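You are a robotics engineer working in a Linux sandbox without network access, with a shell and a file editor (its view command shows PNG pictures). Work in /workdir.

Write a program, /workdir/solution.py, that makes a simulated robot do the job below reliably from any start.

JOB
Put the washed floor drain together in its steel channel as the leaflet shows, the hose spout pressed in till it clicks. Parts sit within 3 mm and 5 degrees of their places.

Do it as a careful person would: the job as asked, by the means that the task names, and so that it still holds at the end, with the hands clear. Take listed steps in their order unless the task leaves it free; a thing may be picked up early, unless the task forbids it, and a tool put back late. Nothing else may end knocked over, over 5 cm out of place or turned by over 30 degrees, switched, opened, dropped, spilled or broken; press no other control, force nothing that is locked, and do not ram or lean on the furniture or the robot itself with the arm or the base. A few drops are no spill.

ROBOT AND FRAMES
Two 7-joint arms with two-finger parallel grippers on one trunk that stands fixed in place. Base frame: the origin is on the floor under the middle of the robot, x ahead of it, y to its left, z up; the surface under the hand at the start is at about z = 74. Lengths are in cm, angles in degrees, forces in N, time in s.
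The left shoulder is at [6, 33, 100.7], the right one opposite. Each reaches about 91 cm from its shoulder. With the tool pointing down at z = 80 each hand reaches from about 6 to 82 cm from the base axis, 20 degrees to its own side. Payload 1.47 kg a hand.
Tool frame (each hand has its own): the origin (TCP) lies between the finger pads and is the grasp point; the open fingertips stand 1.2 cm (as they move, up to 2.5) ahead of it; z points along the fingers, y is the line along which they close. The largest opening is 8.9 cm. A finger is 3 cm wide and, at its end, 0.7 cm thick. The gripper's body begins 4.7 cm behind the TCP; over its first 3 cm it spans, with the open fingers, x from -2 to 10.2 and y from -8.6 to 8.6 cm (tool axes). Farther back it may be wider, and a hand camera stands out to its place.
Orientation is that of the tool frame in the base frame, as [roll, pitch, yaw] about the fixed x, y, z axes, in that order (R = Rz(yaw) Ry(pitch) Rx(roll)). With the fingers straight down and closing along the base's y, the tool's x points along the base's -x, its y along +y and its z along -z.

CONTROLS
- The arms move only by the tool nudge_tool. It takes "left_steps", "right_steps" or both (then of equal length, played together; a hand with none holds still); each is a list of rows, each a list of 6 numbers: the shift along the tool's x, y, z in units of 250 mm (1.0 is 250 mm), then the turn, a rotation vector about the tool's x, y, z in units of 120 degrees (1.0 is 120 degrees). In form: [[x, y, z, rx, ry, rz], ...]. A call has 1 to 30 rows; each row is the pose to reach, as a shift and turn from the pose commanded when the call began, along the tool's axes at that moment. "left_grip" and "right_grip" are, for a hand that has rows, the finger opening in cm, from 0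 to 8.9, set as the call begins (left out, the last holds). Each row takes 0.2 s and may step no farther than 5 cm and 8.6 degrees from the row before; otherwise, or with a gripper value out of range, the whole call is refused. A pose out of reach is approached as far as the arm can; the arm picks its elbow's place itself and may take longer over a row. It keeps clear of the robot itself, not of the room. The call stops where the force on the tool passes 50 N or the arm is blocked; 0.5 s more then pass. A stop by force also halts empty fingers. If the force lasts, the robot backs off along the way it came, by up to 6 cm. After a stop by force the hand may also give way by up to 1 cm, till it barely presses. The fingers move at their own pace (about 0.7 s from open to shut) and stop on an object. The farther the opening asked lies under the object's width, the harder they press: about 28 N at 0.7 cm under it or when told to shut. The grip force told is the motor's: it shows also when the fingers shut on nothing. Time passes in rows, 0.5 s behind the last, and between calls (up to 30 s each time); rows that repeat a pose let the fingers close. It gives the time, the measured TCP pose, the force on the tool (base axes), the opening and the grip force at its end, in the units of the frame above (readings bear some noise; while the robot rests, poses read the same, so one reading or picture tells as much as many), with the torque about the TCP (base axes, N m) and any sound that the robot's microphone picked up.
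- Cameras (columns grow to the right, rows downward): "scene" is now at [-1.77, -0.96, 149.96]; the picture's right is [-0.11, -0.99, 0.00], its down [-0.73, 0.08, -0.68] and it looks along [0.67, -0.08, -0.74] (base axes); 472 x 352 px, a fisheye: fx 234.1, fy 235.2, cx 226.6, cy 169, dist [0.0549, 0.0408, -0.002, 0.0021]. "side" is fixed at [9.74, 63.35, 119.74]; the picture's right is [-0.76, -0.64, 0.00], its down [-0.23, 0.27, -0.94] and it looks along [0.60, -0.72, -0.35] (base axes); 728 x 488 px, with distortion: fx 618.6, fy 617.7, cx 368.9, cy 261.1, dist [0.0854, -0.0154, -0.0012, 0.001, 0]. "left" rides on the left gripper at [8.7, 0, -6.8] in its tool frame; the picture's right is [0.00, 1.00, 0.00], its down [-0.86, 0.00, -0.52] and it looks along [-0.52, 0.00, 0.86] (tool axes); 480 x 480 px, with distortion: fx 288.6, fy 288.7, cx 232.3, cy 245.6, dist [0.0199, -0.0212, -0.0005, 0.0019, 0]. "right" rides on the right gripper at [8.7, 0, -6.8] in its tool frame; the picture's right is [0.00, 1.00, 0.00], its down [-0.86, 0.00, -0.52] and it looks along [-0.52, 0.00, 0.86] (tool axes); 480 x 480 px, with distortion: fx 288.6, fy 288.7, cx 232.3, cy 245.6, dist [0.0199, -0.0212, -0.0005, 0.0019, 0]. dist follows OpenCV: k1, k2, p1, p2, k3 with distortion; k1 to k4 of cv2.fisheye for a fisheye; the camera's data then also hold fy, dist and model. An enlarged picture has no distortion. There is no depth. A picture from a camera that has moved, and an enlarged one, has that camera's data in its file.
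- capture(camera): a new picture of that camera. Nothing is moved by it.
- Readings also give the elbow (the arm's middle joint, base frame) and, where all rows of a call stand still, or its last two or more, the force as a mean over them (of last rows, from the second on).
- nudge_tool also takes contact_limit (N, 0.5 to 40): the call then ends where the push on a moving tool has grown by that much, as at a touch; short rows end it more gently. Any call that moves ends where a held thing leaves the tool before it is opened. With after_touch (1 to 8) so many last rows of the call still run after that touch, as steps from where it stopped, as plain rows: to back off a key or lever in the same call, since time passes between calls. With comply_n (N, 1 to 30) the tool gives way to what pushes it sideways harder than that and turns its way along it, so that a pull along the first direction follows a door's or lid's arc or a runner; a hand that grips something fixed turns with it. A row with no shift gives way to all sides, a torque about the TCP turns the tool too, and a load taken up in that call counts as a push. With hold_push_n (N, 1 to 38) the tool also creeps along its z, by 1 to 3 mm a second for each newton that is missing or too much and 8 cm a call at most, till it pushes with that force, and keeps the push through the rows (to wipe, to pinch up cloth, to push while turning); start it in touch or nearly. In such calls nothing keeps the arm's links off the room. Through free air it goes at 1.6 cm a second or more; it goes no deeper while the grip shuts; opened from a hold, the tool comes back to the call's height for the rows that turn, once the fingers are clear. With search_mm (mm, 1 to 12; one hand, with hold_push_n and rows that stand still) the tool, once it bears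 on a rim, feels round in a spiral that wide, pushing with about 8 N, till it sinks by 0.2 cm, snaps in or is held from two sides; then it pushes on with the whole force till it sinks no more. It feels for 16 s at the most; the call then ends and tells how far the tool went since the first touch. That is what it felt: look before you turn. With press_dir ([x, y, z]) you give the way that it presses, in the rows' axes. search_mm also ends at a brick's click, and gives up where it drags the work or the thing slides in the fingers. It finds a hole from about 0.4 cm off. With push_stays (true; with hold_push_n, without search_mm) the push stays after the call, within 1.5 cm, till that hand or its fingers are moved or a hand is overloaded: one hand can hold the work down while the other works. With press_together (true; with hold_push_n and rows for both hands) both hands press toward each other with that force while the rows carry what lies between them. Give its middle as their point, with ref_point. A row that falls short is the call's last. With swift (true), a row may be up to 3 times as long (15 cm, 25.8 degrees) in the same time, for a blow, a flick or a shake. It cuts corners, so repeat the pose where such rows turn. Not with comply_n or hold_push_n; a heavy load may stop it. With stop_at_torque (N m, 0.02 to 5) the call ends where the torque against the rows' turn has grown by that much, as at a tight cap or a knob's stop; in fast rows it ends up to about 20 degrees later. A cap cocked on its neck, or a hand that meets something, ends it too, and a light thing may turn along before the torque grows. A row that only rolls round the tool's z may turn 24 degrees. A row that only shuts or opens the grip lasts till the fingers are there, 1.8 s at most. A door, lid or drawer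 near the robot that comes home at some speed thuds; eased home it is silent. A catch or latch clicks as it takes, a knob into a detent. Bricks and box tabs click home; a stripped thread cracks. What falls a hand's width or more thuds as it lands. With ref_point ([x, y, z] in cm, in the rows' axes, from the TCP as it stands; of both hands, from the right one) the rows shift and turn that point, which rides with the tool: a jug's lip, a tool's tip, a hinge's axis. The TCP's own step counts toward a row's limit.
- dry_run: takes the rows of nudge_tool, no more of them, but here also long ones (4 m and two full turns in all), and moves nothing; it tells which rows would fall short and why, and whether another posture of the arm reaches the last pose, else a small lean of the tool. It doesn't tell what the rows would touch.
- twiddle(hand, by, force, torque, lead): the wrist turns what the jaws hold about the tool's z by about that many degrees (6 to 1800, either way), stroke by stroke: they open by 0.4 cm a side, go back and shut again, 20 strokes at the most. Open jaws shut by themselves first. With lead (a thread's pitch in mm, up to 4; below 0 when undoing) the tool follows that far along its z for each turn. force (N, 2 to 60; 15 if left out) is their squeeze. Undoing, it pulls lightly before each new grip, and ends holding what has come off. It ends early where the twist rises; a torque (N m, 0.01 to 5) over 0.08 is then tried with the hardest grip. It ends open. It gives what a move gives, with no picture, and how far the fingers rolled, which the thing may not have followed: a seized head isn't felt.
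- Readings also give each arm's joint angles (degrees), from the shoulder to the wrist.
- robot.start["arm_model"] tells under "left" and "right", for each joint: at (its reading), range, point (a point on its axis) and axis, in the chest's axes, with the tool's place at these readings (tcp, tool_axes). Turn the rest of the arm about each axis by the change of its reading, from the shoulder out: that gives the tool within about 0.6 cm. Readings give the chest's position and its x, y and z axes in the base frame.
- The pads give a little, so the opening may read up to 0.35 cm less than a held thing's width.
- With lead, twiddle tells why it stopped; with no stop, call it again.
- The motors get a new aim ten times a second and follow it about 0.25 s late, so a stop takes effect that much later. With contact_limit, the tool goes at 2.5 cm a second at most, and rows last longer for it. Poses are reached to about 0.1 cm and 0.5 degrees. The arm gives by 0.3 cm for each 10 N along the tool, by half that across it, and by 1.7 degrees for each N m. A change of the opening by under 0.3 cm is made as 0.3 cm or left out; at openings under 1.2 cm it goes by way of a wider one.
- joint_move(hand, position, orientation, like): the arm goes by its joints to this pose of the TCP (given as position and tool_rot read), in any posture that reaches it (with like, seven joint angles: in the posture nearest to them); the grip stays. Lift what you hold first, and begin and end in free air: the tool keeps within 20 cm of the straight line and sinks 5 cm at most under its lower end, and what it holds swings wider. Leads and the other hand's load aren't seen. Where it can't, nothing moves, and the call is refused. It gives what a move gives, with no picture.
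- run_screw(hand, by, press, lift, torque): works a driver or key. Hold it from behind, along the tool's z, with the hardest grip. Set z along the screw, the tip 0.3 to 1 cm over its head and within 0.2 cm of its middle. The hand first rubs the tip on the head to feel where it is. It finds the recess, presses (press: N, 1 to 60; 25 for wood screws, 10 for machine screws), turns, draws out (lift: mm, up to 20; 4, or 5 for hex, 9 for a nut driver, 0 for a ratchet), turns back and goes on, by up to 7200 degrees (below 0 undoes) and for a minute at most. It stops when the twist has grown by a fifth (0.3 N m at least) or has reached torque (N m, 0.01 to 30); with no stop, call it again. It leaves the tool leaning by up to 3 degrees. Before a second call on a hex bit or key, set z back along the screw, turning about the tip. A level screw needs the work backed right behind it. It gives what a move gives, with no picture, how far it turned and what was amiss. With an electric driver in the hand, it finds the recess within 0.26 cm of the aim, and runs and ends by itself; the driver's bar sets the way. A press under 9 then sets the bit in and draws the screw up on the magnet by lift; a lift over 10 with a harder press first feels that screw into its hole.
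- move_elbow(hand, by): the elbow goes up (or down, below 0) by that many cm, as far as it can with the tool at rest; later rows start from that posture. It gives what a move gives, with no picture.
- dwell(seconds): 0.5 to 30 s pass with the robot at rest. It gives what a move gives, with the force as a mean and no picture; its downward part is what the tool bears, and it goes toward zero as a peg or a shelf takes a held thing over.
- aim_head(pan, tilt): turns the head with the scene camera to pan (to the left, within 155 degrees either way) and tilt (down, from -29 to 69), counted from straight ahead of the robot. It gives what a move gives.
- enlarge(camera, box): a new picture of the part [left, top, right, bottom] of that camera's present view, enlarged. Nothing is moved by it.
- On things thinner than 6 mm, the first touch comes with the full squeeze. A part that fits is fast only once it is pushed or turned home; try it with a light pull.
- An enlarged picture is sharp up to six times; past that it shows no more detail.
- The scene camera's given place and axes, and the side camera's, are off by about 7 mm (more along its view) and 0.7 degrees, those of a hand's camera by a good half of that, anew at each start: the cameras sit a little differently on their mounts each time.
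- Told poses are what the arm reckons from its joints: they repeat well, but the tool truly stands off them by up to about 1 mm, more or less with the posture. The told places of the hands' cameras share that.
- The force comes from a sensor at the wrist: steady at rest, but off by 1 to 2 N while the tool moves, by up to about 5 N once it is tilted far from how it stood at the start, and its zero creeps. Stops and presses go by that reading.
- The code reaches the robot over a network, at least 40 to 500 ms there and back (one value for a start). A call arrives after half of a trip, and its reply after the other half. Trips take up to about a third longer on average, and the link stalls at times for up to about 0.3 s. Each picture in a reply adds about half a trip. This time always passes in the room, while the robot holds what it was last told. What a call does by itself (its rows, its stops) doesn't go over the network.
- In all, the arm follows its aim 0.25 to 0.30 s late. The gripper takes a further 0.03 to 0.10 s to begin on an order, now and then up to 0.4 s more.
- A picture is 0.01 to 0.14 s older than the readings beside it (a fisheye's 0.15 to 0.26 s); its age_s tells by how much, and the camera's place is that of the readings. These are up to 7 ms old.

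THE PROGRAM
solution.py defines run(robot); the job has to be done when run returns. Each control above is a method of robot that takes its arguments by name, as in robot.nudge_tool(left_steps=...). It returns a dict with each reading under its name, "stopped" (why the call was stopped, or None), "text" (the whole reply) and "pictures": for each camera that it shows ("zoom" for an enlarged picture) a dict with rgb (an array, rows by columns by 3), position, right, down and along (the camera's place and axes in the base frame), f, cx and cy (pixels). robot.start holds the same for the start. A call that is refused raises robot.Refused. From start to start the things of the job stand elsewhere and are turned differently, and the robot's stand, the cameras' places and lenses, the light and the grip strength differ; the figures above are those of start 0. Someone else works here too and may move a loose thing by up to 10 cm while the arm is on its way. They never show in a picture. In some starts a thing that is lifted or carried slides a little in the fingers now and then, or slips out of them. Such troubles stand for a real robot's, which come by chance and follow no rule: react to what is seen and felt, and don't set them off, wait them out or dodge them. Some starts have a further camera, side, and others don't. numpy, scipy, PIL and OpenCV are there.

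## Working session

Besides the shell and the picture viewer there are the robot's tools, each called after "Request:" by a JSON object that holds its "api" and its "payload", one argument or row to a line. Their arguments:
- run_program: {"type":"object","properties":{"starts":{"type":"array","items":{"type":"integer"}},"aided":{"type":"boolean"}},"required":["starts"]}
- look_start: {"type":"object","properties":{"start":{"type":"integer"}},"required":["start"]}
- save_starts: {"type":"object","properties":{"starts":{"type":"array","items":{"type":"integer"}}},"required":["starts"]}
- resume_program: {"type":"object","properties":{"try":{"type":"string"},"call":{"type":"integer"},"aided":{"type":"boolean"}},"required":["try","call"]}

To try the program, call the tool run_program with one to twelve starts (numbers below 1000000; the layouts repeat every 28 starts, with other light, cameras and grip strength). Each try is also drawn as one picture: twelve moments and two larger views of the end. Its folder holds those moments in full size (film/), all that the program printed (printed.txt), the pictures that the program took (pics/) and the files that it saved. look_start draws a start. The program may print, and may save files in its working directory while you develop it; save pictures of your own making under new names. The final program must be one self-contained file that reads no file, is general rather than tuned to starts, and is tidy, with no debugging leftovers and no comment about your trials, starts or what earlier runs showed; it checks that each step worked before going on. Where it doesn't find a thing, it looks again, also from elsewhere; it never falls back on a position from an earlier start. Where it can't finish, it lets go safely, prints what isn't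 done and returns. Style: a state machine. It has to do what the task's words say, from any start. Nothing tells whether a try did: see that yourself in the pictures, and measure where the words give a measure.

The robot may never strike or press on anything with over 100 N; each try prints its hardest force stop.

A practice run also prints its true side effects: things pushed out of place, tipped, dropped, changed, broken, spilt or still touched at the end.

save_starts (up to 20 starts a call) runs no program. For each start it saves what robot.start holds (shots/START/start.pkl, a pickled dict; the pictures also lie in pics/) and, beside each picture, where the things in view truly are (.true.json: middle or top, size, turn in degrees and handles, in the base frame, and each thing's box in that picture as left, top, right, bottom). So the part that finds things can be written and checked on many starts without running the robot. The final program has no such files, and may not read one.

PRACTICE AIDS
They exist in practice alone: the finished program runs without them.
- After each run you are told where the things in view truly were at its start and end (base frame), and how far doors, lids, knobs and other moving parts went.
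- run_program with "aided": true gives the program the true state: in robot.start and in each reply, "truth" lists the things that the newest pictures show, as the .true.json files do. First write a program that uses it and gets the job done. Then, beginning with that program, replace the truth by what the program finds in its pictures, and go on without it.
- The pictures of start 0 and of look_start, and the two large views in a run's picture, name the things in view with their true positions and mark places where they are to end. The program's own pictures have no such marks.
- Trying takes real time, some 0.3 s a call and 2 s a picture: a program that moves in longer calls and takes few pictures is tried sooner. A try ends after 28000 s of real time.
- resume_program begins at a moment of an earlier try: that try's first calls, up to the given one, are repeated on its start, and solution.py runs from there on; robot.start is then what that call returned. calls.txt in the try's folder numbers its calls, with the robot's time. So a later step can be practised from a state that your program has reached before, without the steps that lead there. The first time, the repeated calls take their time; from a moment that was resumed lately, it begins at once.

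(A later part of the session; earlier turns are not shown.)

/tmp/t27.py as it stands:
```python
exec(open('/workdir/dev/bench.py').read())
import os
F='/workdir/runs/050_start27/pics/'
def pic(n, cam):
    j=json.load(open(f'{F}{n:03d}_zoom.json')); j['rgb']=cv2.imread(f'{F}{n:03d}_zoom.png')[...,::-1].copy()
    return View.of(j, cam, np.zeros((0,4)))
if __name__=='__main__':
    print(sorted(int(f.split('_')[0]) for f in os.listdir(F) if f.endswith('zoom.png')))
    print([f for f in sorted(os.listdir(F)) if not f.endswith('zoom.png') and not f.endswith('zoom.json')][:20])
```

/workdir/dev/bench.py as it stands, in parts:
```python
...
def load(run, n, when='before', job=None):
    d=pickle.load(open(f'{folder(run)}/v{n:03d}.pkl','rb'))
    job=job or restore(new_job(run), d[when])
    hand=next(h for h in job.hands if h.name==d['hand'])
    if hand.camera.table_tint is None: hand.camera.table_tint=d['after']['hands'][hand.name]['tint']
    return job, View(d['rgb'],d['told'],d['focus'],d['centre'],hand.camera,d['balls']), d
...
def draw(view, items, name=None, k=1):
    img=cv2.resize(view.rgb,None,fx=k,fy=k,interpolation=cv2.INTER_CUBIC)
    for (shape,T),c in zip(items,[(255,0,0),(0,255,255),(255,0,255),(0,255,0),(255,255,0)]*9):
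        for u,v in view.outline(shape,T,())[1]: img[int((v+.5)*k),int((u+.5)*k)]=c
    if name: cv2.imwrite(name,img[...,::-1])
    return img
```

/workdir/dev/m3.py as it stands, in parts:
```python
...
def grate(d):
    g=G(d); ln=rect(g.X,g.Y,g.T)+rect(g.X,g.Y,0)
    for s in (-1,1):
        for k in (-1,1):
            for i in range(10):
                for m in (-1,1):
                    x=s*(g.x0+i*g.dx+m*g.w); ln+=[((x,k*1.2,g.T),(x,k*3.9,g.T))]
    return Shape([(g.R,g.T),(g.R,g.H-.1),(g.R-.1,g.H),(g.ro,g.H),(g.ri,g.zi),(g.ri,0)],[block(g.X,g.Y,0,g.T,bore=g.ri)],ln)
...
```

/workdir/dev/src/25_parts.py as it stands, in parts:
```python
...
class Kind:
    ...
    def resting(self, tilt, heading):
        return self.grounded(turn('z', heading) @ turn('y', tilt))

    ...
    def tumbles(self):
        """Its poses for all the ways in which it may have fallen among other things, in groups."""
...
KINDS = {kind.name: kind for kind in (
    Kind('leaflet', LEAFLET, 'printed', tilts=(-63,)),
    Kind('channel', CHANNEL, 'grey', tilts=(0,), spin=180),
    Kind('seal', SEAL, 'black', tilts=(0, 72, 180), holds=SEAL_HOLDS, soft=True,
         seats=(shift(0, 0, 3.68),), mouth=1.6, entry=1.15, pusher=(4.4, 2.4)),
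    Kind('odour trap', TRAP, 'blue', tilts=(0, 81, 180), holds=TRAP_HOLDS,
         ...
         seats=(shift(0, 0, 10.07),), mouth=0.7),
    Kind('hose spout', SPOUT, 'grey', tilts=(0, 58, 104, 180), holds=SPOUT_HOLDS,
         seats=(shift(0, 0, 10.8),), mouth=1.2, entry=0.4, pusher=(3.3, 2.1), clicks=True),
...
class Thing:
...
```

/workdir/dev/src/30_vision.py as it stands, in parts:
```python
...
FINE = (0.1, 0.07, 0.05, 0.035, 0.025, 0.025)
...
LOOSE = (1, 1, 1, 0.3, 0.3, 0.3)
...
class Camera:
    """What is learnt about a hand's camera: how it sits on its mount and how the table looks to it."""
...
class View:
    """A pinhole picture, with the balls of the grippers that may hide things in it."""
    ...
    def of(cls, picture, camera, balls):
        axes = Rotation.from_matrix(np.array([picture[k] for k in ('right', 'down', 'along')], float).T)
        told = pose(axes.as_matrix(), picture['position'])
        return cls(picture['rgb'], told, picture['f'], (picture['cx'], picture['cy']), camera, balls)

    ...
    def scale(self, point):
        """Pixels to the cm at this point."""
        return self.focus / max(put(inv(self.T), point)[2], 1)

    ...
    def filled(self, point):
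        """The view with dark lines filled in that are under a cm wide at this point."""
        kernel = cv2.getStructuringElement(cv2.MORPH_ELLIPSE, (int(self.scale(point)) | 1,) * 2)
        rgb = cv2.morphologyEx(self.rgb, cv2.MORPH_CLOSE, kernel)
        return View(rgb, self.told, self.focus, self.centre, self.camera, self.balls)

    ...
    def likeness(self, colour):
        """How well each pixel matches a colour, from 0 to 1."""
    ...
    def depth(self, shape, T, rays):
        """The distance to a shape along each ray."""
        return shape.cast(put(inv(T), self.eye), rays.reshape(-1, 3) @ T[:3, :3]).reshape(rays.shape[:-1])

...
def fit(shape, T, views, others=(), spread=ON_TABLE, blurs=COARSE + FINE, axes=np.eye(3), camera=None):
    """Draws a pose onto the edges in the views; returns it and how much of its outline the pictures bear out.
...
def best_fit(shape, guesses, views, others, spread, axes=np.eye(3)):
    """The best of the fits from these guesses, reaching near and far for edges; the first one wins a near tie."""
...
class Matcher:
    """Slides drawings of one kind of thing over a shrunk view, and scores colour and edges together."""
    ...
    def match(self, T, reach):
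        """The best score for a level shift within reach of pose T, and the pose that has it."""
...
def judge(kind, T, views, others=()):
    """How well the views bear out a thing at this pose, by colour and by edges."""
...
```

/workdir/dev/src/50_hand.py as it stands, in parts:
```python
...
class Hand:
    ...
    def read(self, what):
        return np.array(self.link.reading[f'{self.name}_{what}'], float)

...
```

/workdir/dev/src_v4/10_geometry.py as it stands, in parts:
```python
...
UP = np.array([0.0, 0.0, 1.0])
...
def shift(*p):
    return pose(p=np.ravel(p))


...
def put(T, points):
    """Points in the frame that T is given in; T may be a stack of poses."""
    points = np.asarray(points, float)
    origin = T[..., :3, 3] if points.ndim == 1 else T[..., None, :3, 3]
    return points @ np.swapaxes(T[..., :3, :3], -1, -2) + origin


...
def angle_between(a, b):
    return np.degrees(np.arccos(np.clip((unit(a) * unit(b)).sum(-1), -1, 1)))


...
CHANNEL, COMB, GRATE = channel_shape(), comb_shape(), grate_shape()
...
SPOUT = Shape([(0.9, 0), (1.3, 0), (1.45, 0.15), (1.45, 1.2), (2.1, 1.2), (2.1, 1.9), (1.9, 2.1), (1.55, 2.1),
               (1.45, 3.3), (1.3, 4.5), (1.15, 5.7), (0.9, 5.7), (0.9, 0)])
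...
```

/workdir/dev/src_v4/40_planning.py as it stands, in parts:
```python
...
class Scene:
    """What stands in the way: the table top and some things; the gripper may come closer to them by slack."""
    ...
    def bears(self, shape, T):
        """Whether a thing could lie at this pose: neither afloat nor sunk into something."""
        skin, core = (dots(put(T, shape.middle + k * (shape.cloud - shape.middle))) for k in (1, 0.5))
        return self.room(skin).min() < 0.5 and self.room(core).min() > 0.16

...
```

```bash
cd /workdir && cat > /tmp/t29.py <<'EOF'
exec(open('/tmp/t27.py').read().split("if __name__")[0])
cam=Camera(); cam.mount,cam.table_tint,G=pickle.load(open('/tmp/c27.pkl','rb'))
ch=G@shift(0,0,-10.07); table=ch[2,3]
others=[Thing(KINDS['channel'],ch),Thing(KINDS['grate'],G)]
kind=KINDS['hose spout']
true=np.array([49.2,11.4,86.2+table-74])
def score(T,views):
    absurd=len(views)>1 and not Scene(table,others).bears(kind.shape,T)
    return judge(kind,T,views,others)+0.3-0.6*absurd
if __name__=='__main__':
    views={n:pic(n,cam) for n in (581,585,590,593,620,623,596,598,711,842,844,880,741)}
    vs=[views[n] for n in (590,593,623)]
    best=[]
    for h in range(0,360,20):
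        T0=shift(true[0],true[1],G[2,3]+0.3)@kind.resting(104,h)
        T,s=best_fit(SPOUT,[T0],vs,others,LOOSE); best.append((s,h,T))
    best.sort(key=lambda r:-r[0])
    for s,h,T in best[:4]: print(round(s,2),h,put(T,SPOUT.middle),angle_between(T[:3,2],UP))
    T=best[0][2]; pickle.dump(T,open('/tmp/T27.pkl','wb'))
    for n,v in views.items():
        m=Matcher(v,kind,put(T,SPOUT.middle),others,Thing(kind,T)).match(T,0.5)[0]
        mf=Matcher(v.filled(true),kind,put(T,SPOUT.middle),others,Thing(kind,T)).match(T,0.5)[0]
        print(n,'scale %.0f'%v.scale(true),'support %.2f'%fit(SPOUT,T,[v],others,LOOSE,FINE)[1],'match %.2f filled %.2f'%(m,mf),'score %.2f'%score(T,[v]))
    print('bears',Scene(table,others).bears(SPOUT,T))
    ims=[]
    for n in (590,593,596,842):
        v=views[n]; a=draw(v,[(SPOUT,T)]); b=np.repeat((v.likeness('grey')*255).astype(np.uint8)[...,None],3,2)
        ims.append(np.vstack([a,b]))
    cv2.imwrite('/tmp/o.png',np.hstack(ims)[...,::-1])
EOF
python /tmp/t29.py
```

```text
0.35 100 [49.24 11.34 85.93] 102.82092505812417
0.35 120 [49.24 11.34 85.93] 102.75764381719398
0.35 140 [49.24 11.34 85.94] 102.78870141352978
0.23 0 [49.25 11.35 86.04] 96.70021937444508
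581 scale 10 support 0.37 match 0.39 filled 0.06 score 1.06
585 scale 13 support 0.48 match 0.75 filled 0.39 score 1.53
590 scale 11 support 0.36 match 0.29 filled -0.08 score 0.95
593 scale 10 support 0.43 match 0.75 filled 0.38 score 1.47
620 scale 10 support 0.43 match 0.71 filled 0.36 score 1.44
623 scale 11 support 0.28 match 0.07 filled 0.01 score 0.66
596 scale 31 support 0.48 match 0.59 filled 0.41 score 1.37
598 scale 9 support 0.23 match -0.04 filled -0.08 score 0.50
711 scale 33 support 0.44 match 0.31 filled 0.18 score 0.94
842 scale 32 support 0.47 match 0.62 filled 0.23 score 1.39
844 scale 30 support 0.46 match 0.83 filled 0.46 score 1.59
880 scale 33 support 0.48 match 0.61 filled 0.42 score 1.39
741 scale 33 support 0.48 match 0.42 filled 0.34 score 1.20
bears True
```

View /tmp/o.png

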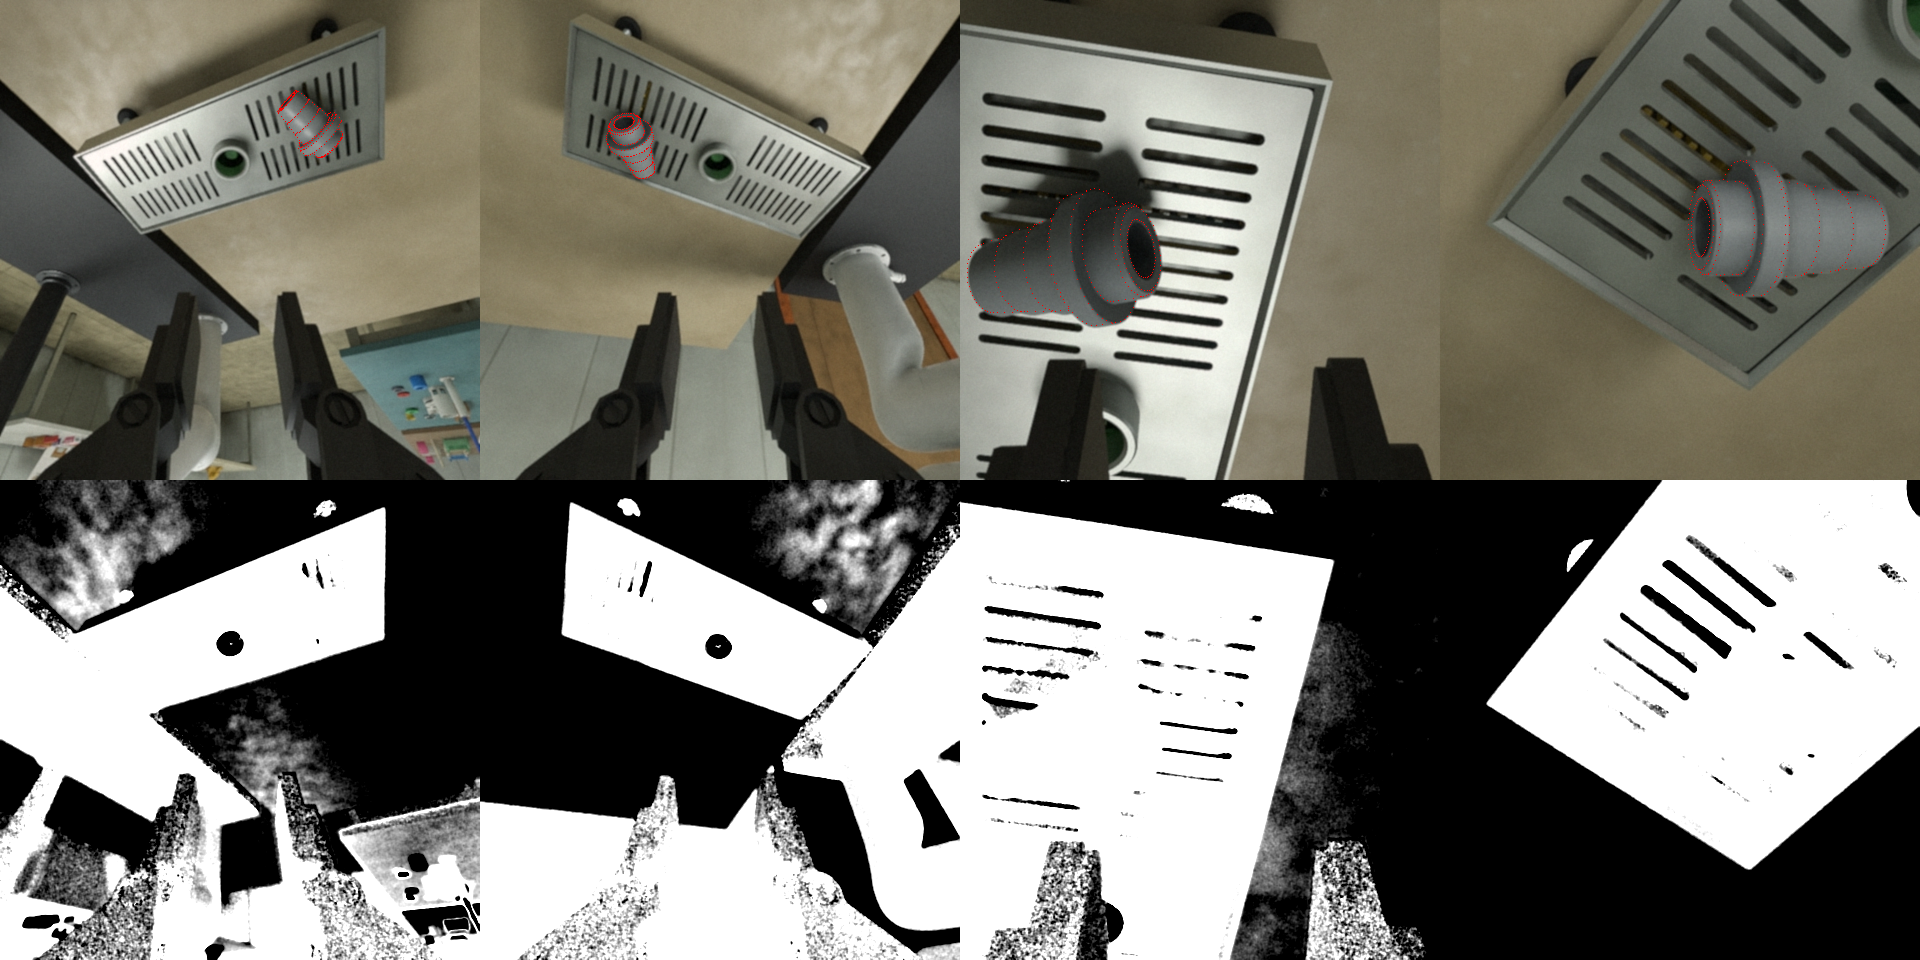

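```bash
cd /workdir && cat > /tmp/t30.py <<'EOF'
exec(open('/tmp/t29.py').read().split("if __name__")[0])
T=pickle.load(open('/tmp/T27.pkl','rb'))
def masks(v,T,G):
    rays=v.rays(np.stack(np.meshgrid(*[np.arange(n) for n in v.size]),-1))
    s=np.isfinite(v.depth(SPOUT,T,rays)); g=np.isfinite(v.depth(GRATE,G,rays))&~s
    return cv2.erode(s.astype(np.uint8),np.ones((3,3)))>0, cv2.erode(g.astype(np.uint8),np.ones((3,3)))>0
def show(v,T,G,name):
    tint,light=v.tint(); s,g=masks(v,T,G)
    ref=np.median(tint[g],0)
    print(name,'spout',np.median(tint[s],0)-v.camera.table_tint,'steel',ref-v.camera.table_tint,'diff',np.round(np.median(tint[s],0)-ref,3).tolist(),'sd',np.round(tint[s].std(0),3).tolist(),np.round(tint[g].std(0),3).tolist())
    d=cv2.GaussianBlur(tint-ref,(0,0),1.5)
    return np.vstack([v.rgb]+[np.repeat(np.clip(128-d[...,i:i+1]*900,0,255).astype(np.uint8),3,2) for i in (0,1)])
ims=[show(pic(n,cam),T,G,n) for n in (581,585,590,593,620,623,596,598,711,842,844,880,741)]
out=[ims[i] for i in (2,5,6)]
job,v0,d=load('048_start37',251)
p=job.parts[-1]
vs=[v0]+[load('048_start37',n,job=job)[1] for n in (252,254,255,262,263)]
tr=np.array([54.2,13.4,87.2]); oth=job.others(p)
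c=[best_fit(SPOUT,[shift(tr)@X],vs[:4],oth,LOOSE) for g in p.kind.tumbles[2:9] for X in g[::2]]
T2,s=max(c,key=lambda r:r[1]); print(put(T2,SPOUT.middle),s,angle_between(T2[:3,2],UP)); pickle.dump(T2,open('/tmp/T37.pkl','wb'))
ims=[show(v,T2,job.grate.pose,n) for v,n in zip(vs,(251,252,254,255,262,263))]
out+=ims[:2]
cv2.imwrite('/tmp/o.png',cv2.resize(np.hstack(out)[...,::-1],None,fx=.8,fy=.8,interpolation=cv2.INTER_AREA))
EOF
python /tmp/t30.py
```

```text
Traceback (most recent call last):
  File "/tmp/t30.py", line 1, in <module>
    exec(open('/tmp/t29.py').read().split("if __name__")[0])
    ~~~~^^^^^^^^^^^^^^^^^^^^^^^^^^^^^^^^^^^^^^^^^^^^^^^^^^^^
  File "<string>", line 1
    exec(open('/tmp/t27.py').read().split("
                                          ^
SyntaxError: unterminated string literal (detected at line 1)
```

View /tmp/o.png

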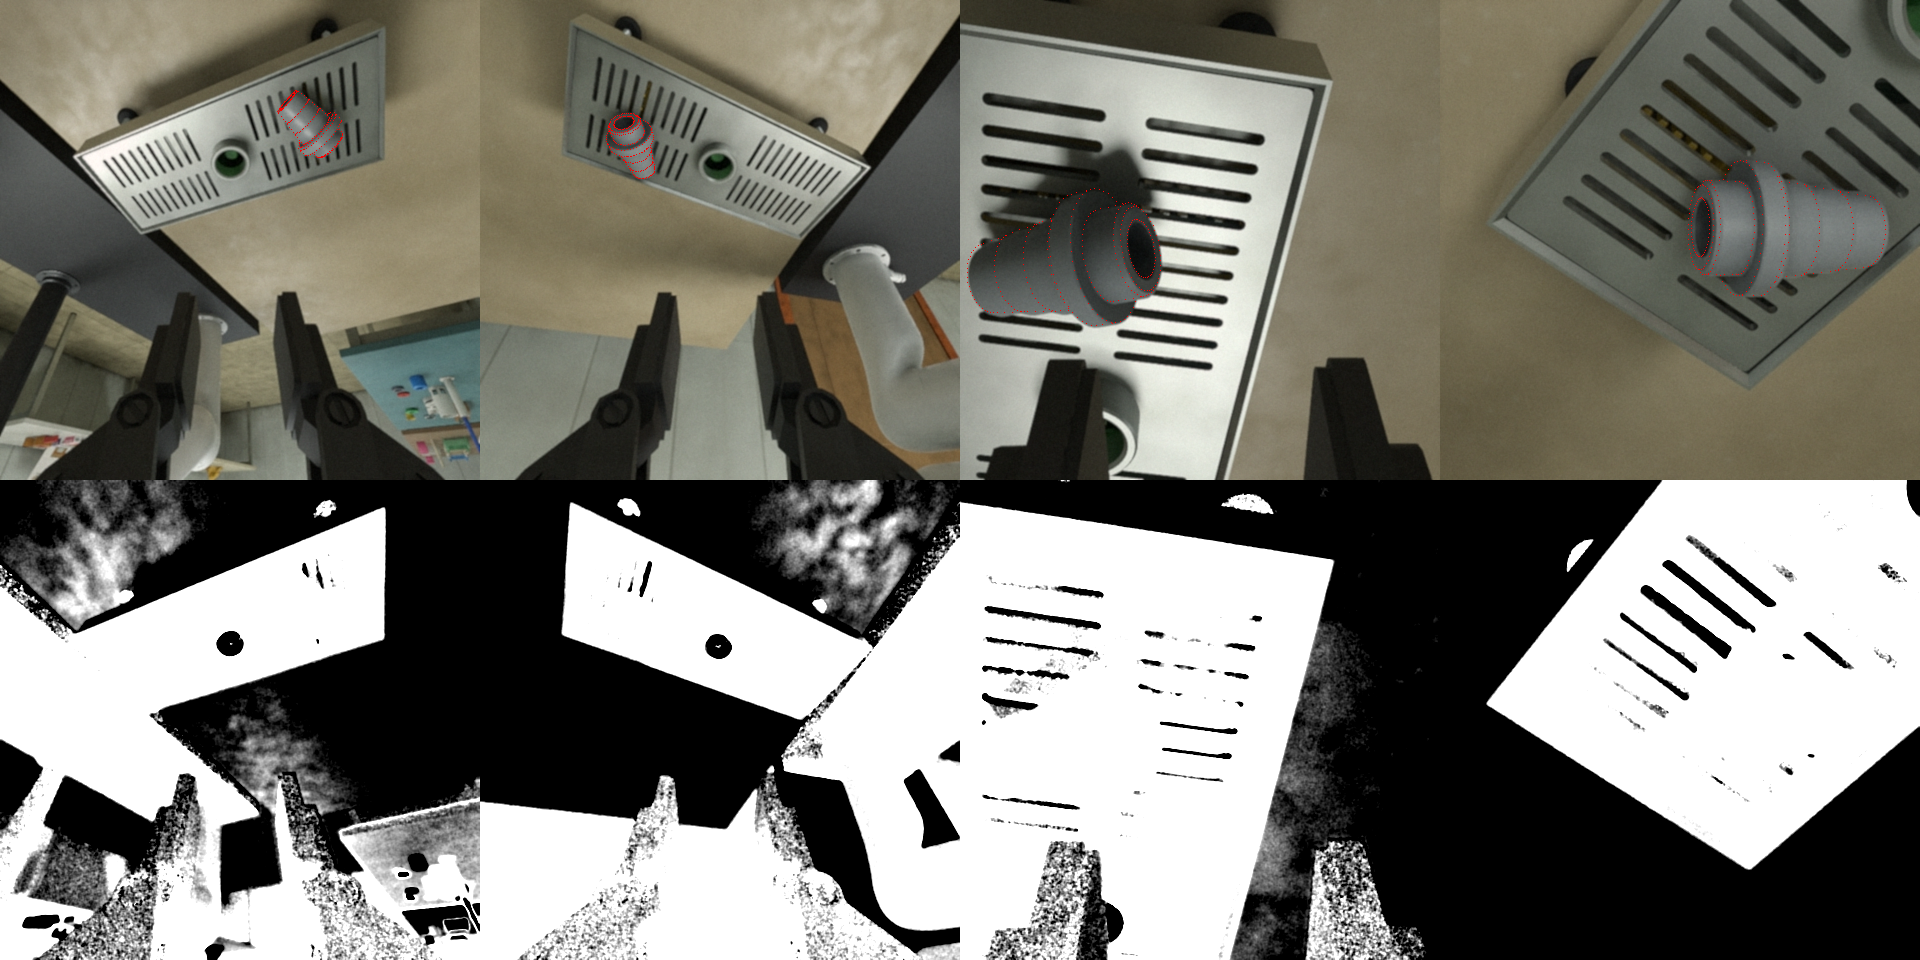

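```bash
cd /workdir && cat > dev/b27.py <<'EOF'
exec(open('/workdir/dev/bench.py').read())
F='/workdir/runs/050_start27/pics/'
def pic(n, cam):
    j=json.load(open(f'{F}{n:03d}_zoom.json')); j['rgb']=cv2.imread(f'{F}{n:03d}_zoom.png')[...,::-1].copy()
    return View.of(j, cam, np.zeros((0,4)))
cam=Camera(); cam.mount,cam.table_tint,G=pickle.load(open('/tmp/c27.pkl','rb'))
ch=G@shift(0,0,-10.07); table=ch[2,3]
others=[Thing(KINDS['channel'],ch),Thing(KINDS['grate'],G)]
kind=KINDS['hose spout']
true=np.array([49.2,11.4,86.2+table-74])
EOF
sed -i '1s/.*/exec(open("\/workdir\/dev\/b27.py").read())/' /tmp/t30.py && python /tmp/t30.py
```

```text
581 spout [-0.32 -0.05] steel [-0.27 -0.04] diff [-0.050999999046325684, -0.013000000268220901] sd [0.020999999716877937, 0.012000000104308128] [0.020999999716877937, 0.041999999433755875]
585 spout [-0.33 -0.05] steel [-0.25 -0.03] diff [-0.08100000023841858, -0.019999999552965164] sd [0.017999999225139618, 0.010999999940395355] [0.05299999937415123, 0.03999999910593033]
590 spout [-0.32 -0.05] steel [-0.27 -0.04] diff [-0.050999999046325684, -0.008999999612569809] sd [0.020999999716877937, 0.013000000268220901] [0.027000000700354576, 0.04100000113248825]
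593 spout [-0.33 -0.05] steel [-0.25 -0.03] diff [-0.08100000023841858, -0.019999999552965164] sd [0.019999999552965164, 0.012000000104308128] [0.03999999910593033, 0.035999998450279236]
620 spout [-0.33 -0.05] steel [-0.25 -0.03] diff [-0.08100000023841858, -0.019999999552965164] sd [0.017999999225139618, 0.012000000104308128] [0.03099999949336052, 0.03799999877810478]
623 spout [-0.31 -0.05] steel [-0.26 -0.05] diff [-0.04699999839067459, 0.0020000000949949026] sd [0.023000000044703484, 0.014000000432133675] [0.02199999988079071, 0.04399999976158142]
596 spout [-0.32 -0.04] steel [-0.26 -0.05] diff [-0.050999999046325684, 0.012000000104308128] sd [0.035999998450279236, 0.01600000075995922] [0.0689999982714653, 0.03700000047683716]
598 spout [-0.32 -0.05] steel [-0.27 -0.05] diff [-0.04899999871850014, -0.004999999888241291] sd [0.017000000923871994, 0.012000000104308128] [0.019999999552965164, 0.032999999821186066]
711 spout [-0.33 -0.05] steel [-0.25 -0.02] diff [-0.07800000160932541, -0.02500000037252903] sd [0.020999999716877937, 0.008999999612569809] [0.0820000022649765, 0.05900000035762787]
842 spout [-0.33 -0.05] steel [-0.24 -0.01] diff [-0.08699999749660492, -0.03799999877810478] sd [0.019999999552965164, 0.010999999940395355] [0.10100000351667404, 0.03099999949336052]
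844 spout [-0.32 -0.04] steel [-0.24 -0.03] diff [-0.07999999821186066, -0.01600000075995922] sd [0.029999999329447746, 0.01600000075995922] [0.10499999672174454, 0.05999999865889549]
880 spout [-0.32 -0.05] steel [-0.25 -0.04] diff [-0.07100000232458115, -0.004000000189989805] sd [0.028999999165534973, 0.014000000432133675] [0.07000000029802322, 0.07199999690055847]
741 spout [-0.31 -0.04] steel [-0.27 -0.05] diff [-0.04600000008940697, 0.009999999776482582] sd [0.032999999821186066, 0.014999999664723873] [0.09700000286102295, 0.07500000298023224]
[54.11 13.44 87.19] 0.49211789620294066 53.70941285369753
251 spout [-0.32 -0.05] steel [-0.23 -0.01] diff [-0.09000000357627869, -0.03799999877810478] sd [0.01899999938905239, 0.010999999940395355] [0.06700000166893005, 0.03200000151991844]
252 spout [-0.31 -0.04] steel [-0.23 -0.03] diff [-0.07900000363588333, -0.017999999225139618] sd [0.017999999225139618, 0.010999999940395355] [0.028999999165534973, 0.02500000037252903]
254 spout [-0.31 -0.03] steel [-0.25 -0.05] diff [-0.061000000685453415, 0.01600000075995922] sd [0.02800000086426735, 0.01600000075995922] [0.03500000014901161, 0.03200000151991844]
255 spout [-0.32 -0.05] steel [-0.24 -0.02] diff [-0.0820000022649765, -0.020999999716877937] sd [0.014999999664723873, 0.008999999612569809] [0.032999999821186066, 0.02500000037252903]
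262 spout [-0.31 -0.03] steel [-0.24 -0.05] diff [-0.06599999964237213, 0.013000000268220901] sd [0.023000000044703484, 0.014000000432133675] [0.03500000014901161, 0.03099999949336052]
263 spout [-0.33 -0.05] steel [-0.24 -0.02] diff [-0.0860000029206276, -0.02800000086426735] sd [0.014000000432133675, 0.008999999612569809] [0.03999999910593033, 0.026000000536441803]
```

View /tmp/o.png

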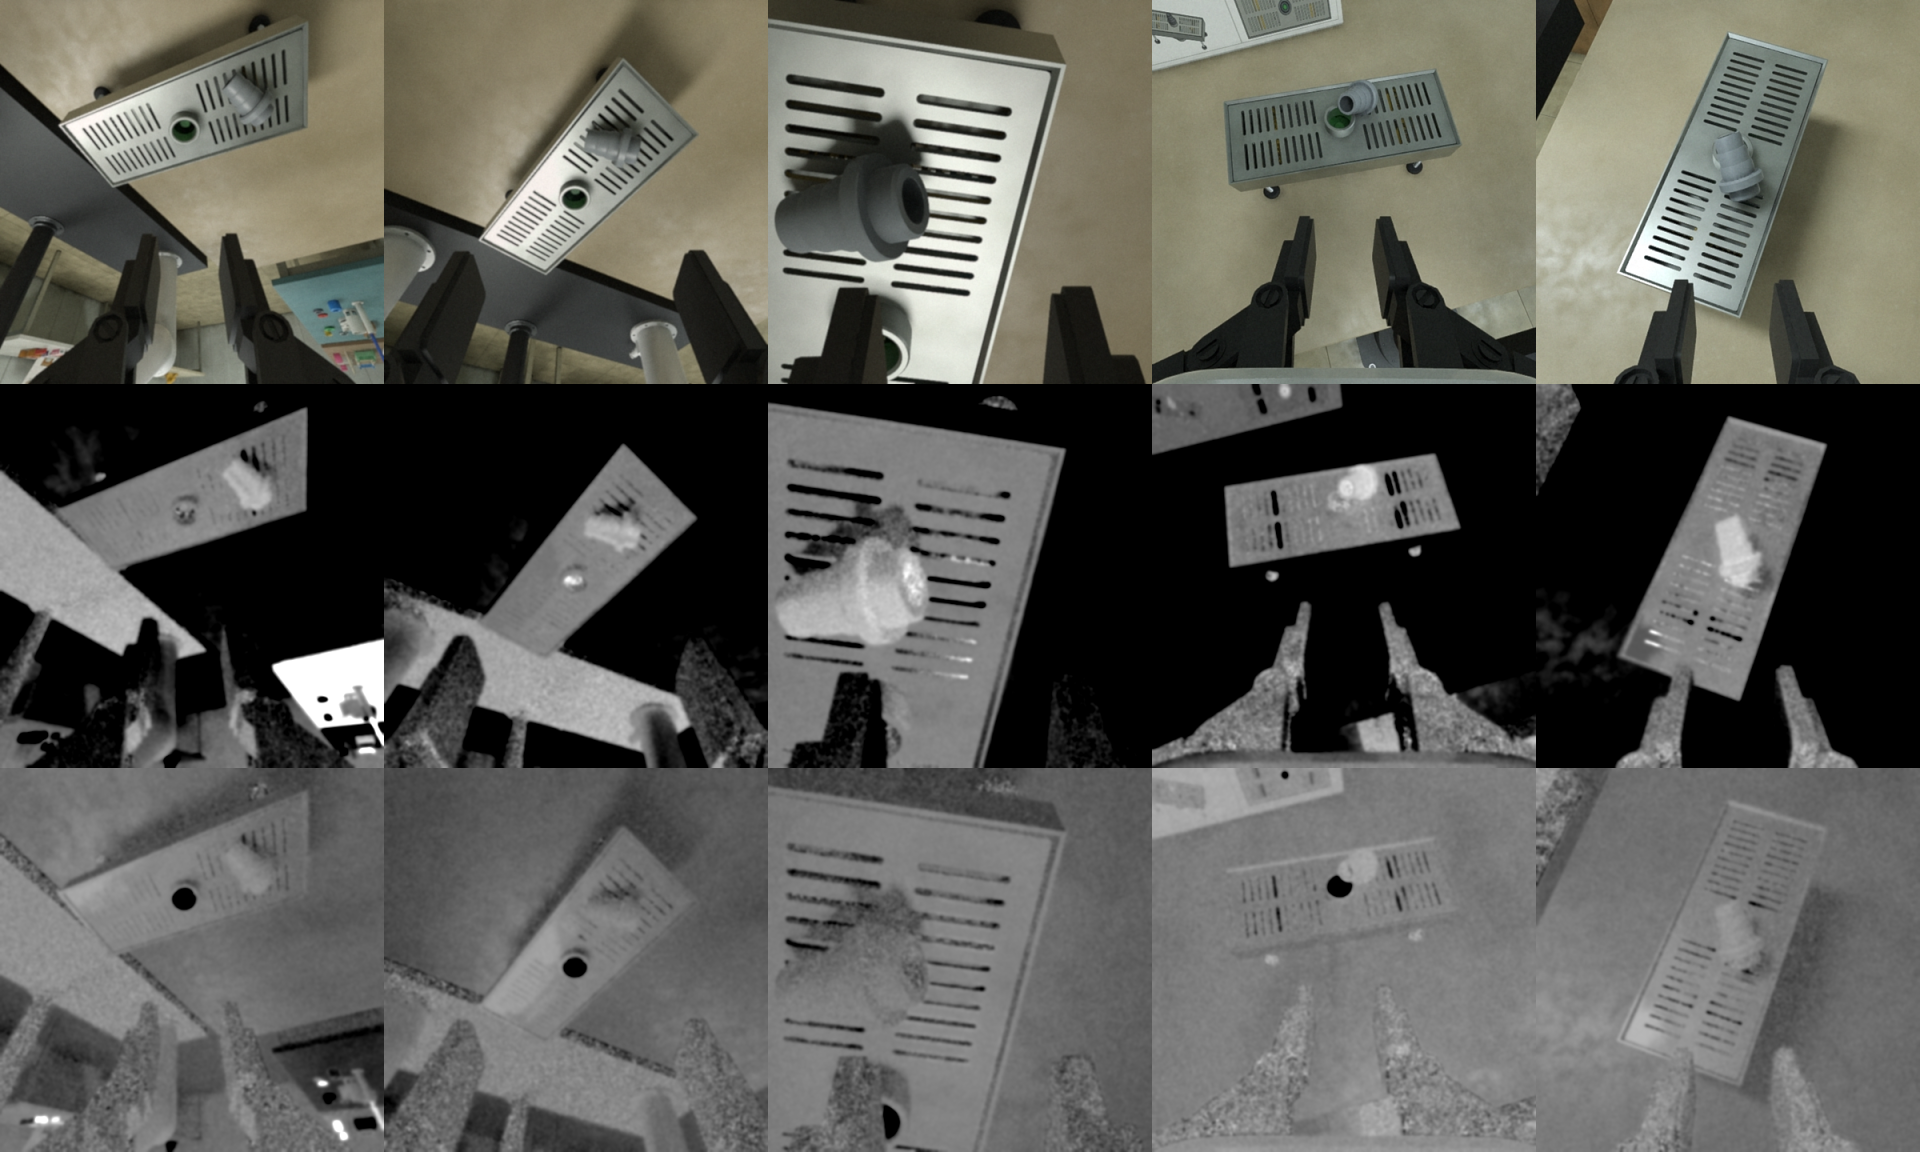

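```bash
cd /workdir && ls -d runs/04[3-9]* ; cat dev/drops2.py; for d in runs/04[5-8]*; do echo == $d; grep -n -i "dip tube" $d/log.txt | head -12 | cut -c1-220; done | head -150
```

```text
runs/043_start47
runs/044_start47
runs/045_start47
runs/046_start47
runs/047_start47
runs/048_start12
runs/048_start13
runs/048_start37
runs/048_start38
runs/049_start45
runs/049_start54
# dev only: lets each part fall once over the channel
MAX_TROUBLES, MAX_REAL = 24, 4800
_play = Hand.play
def play(self, poses, opening=None, **options):
    job = _D['job']
    rng = _D.setdefault('rng', np.random.default_rng(SEED + int(abs(job.link.robot.start['left_position'][0]) * 100)))
    if self.load and opening is None and _D['state'] == 'seat' and 'contact_limit' not in options:
        i = job.parts.index(self.load)
        u = _D.setdefault('drops', {}).setdefault(i, rng.uniform() if i in WHICH else None)
        at = np.array([put(inv(job.channel.pose) @ T @ inv(self.grip.pose), self.load.shape.middle) for T in poses])
        far = norm(at[:, :2] - self.load.seat[:2, 3], axis=1)
        inside = np.flatnonzero((np.abs(at[:, 0]) < 15) & (np.abs(at[:, 1]) < 6.5) & (far < (0.6 if u is None or u < 0.3 else 0.6 + (u - 0.3) * 12)))
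        if u is not None and len(inside):
            _D['drops'][i] = None
            _play(self, poses[:inside[0] + 1])
            _log('  DROP', self.load.kind.name, put(inv(job.channel.pose), self.load.middle))
            for w, n in ((min(self.width + 2, 8.9), 4), (self.asked, 4)):
                self.link.call('nudge_tool', **{self.name + '_steps': [[0] * 6] * n, self.name + '_grip': float(w)})
            self.mind_loads()
            return _play(self, poses[inside[0]:])
    return _play(self, poses, opening, **options)
Hand.play = play
SEED, WHICH = 0, range(8)
== runs/045_start47
== runs/046_start47
== runs/047_start47
== runs/048_start12
365:FIND dip tube real 559 call 296
375:PLAN dip tube real 570 call 305
377:PICK dip tube real 571 call 305
387:INSPECT dip tube real 582 call 314
390:SEAT dip tube real 584 call 315
393:  DROP dip tube [-0.02 -0.   15.28]
396:  TROUBLE the dip tube has slipped out of the fingers
397:RECOVER dip tube real 590 call 319
403:FIND dip tube real 598 call 324
404:SEARCH dip tube real 598 call 324
407:SEARCH dip tube real 604 call 326
414:FIND dip tube real 628 call 332
== runs/048_start13
298:FIND dip tube real 486 call 243
305:PLAN dip tube real 493 call 249
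307:PICK dip tube real 495 call 249
319:INSPECT dip tube real 507 call 260
322:SEAT dip tube real 509 call 261
325:  DROP dip tube [-2.   -4.17 15.49]
328:  TROUBLE the dip tube has slipped out of the fingers
329:RECOVER dip tube real 516 call 265
336:FIND dip tube real 527 call 271
337:SEARCH dip tube real 527 call 271
342:SEARCH dip tube real 535 call 275
351:FIND dip tube real 557 call 283
== runs/048_start37
444:FIND dip tube real 826 call 368
455:PLAN dip tube real 841 call 378
457:PICK dip tube real 842 call 378
468:INSPECT dip tube real 857 call 388
471:SEAT dip tube real 859 call 389
474:  DROP dip tube [ 5.91 -2.56 15.11]
477:  TROUBLE the dip tube has slipped out of the fingers
478:RECOVER dip tube real 866 call 393
484:FIND dip tube real 877 call 398
485:SEARCH dip tube real 877 call 398
489:SEARCH dip tube real 887 call 401
496:FIND dip tube real 909 call 407
== runs/048_start38
236:FIND dip tube real 420 call 193
242:PLAN dip tube real 428 call 198
244:PICK dip tube real 428 call 198
248:  TROUBLE the dip tube is not where it was
250:RECOVER dip tube real 433 call 202
257:FIND dip tube real 445 call 208
258:SEARCH dip tube real 445 call 208
261:FIND dip tube real 449 call 210
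267:PLAN dip tube real 456 call 215
269:PICK dip tube real 457 call 215
279:INSPECT dip tube real 467 call 224
282:SEAT dip tube real 469 call 225
```

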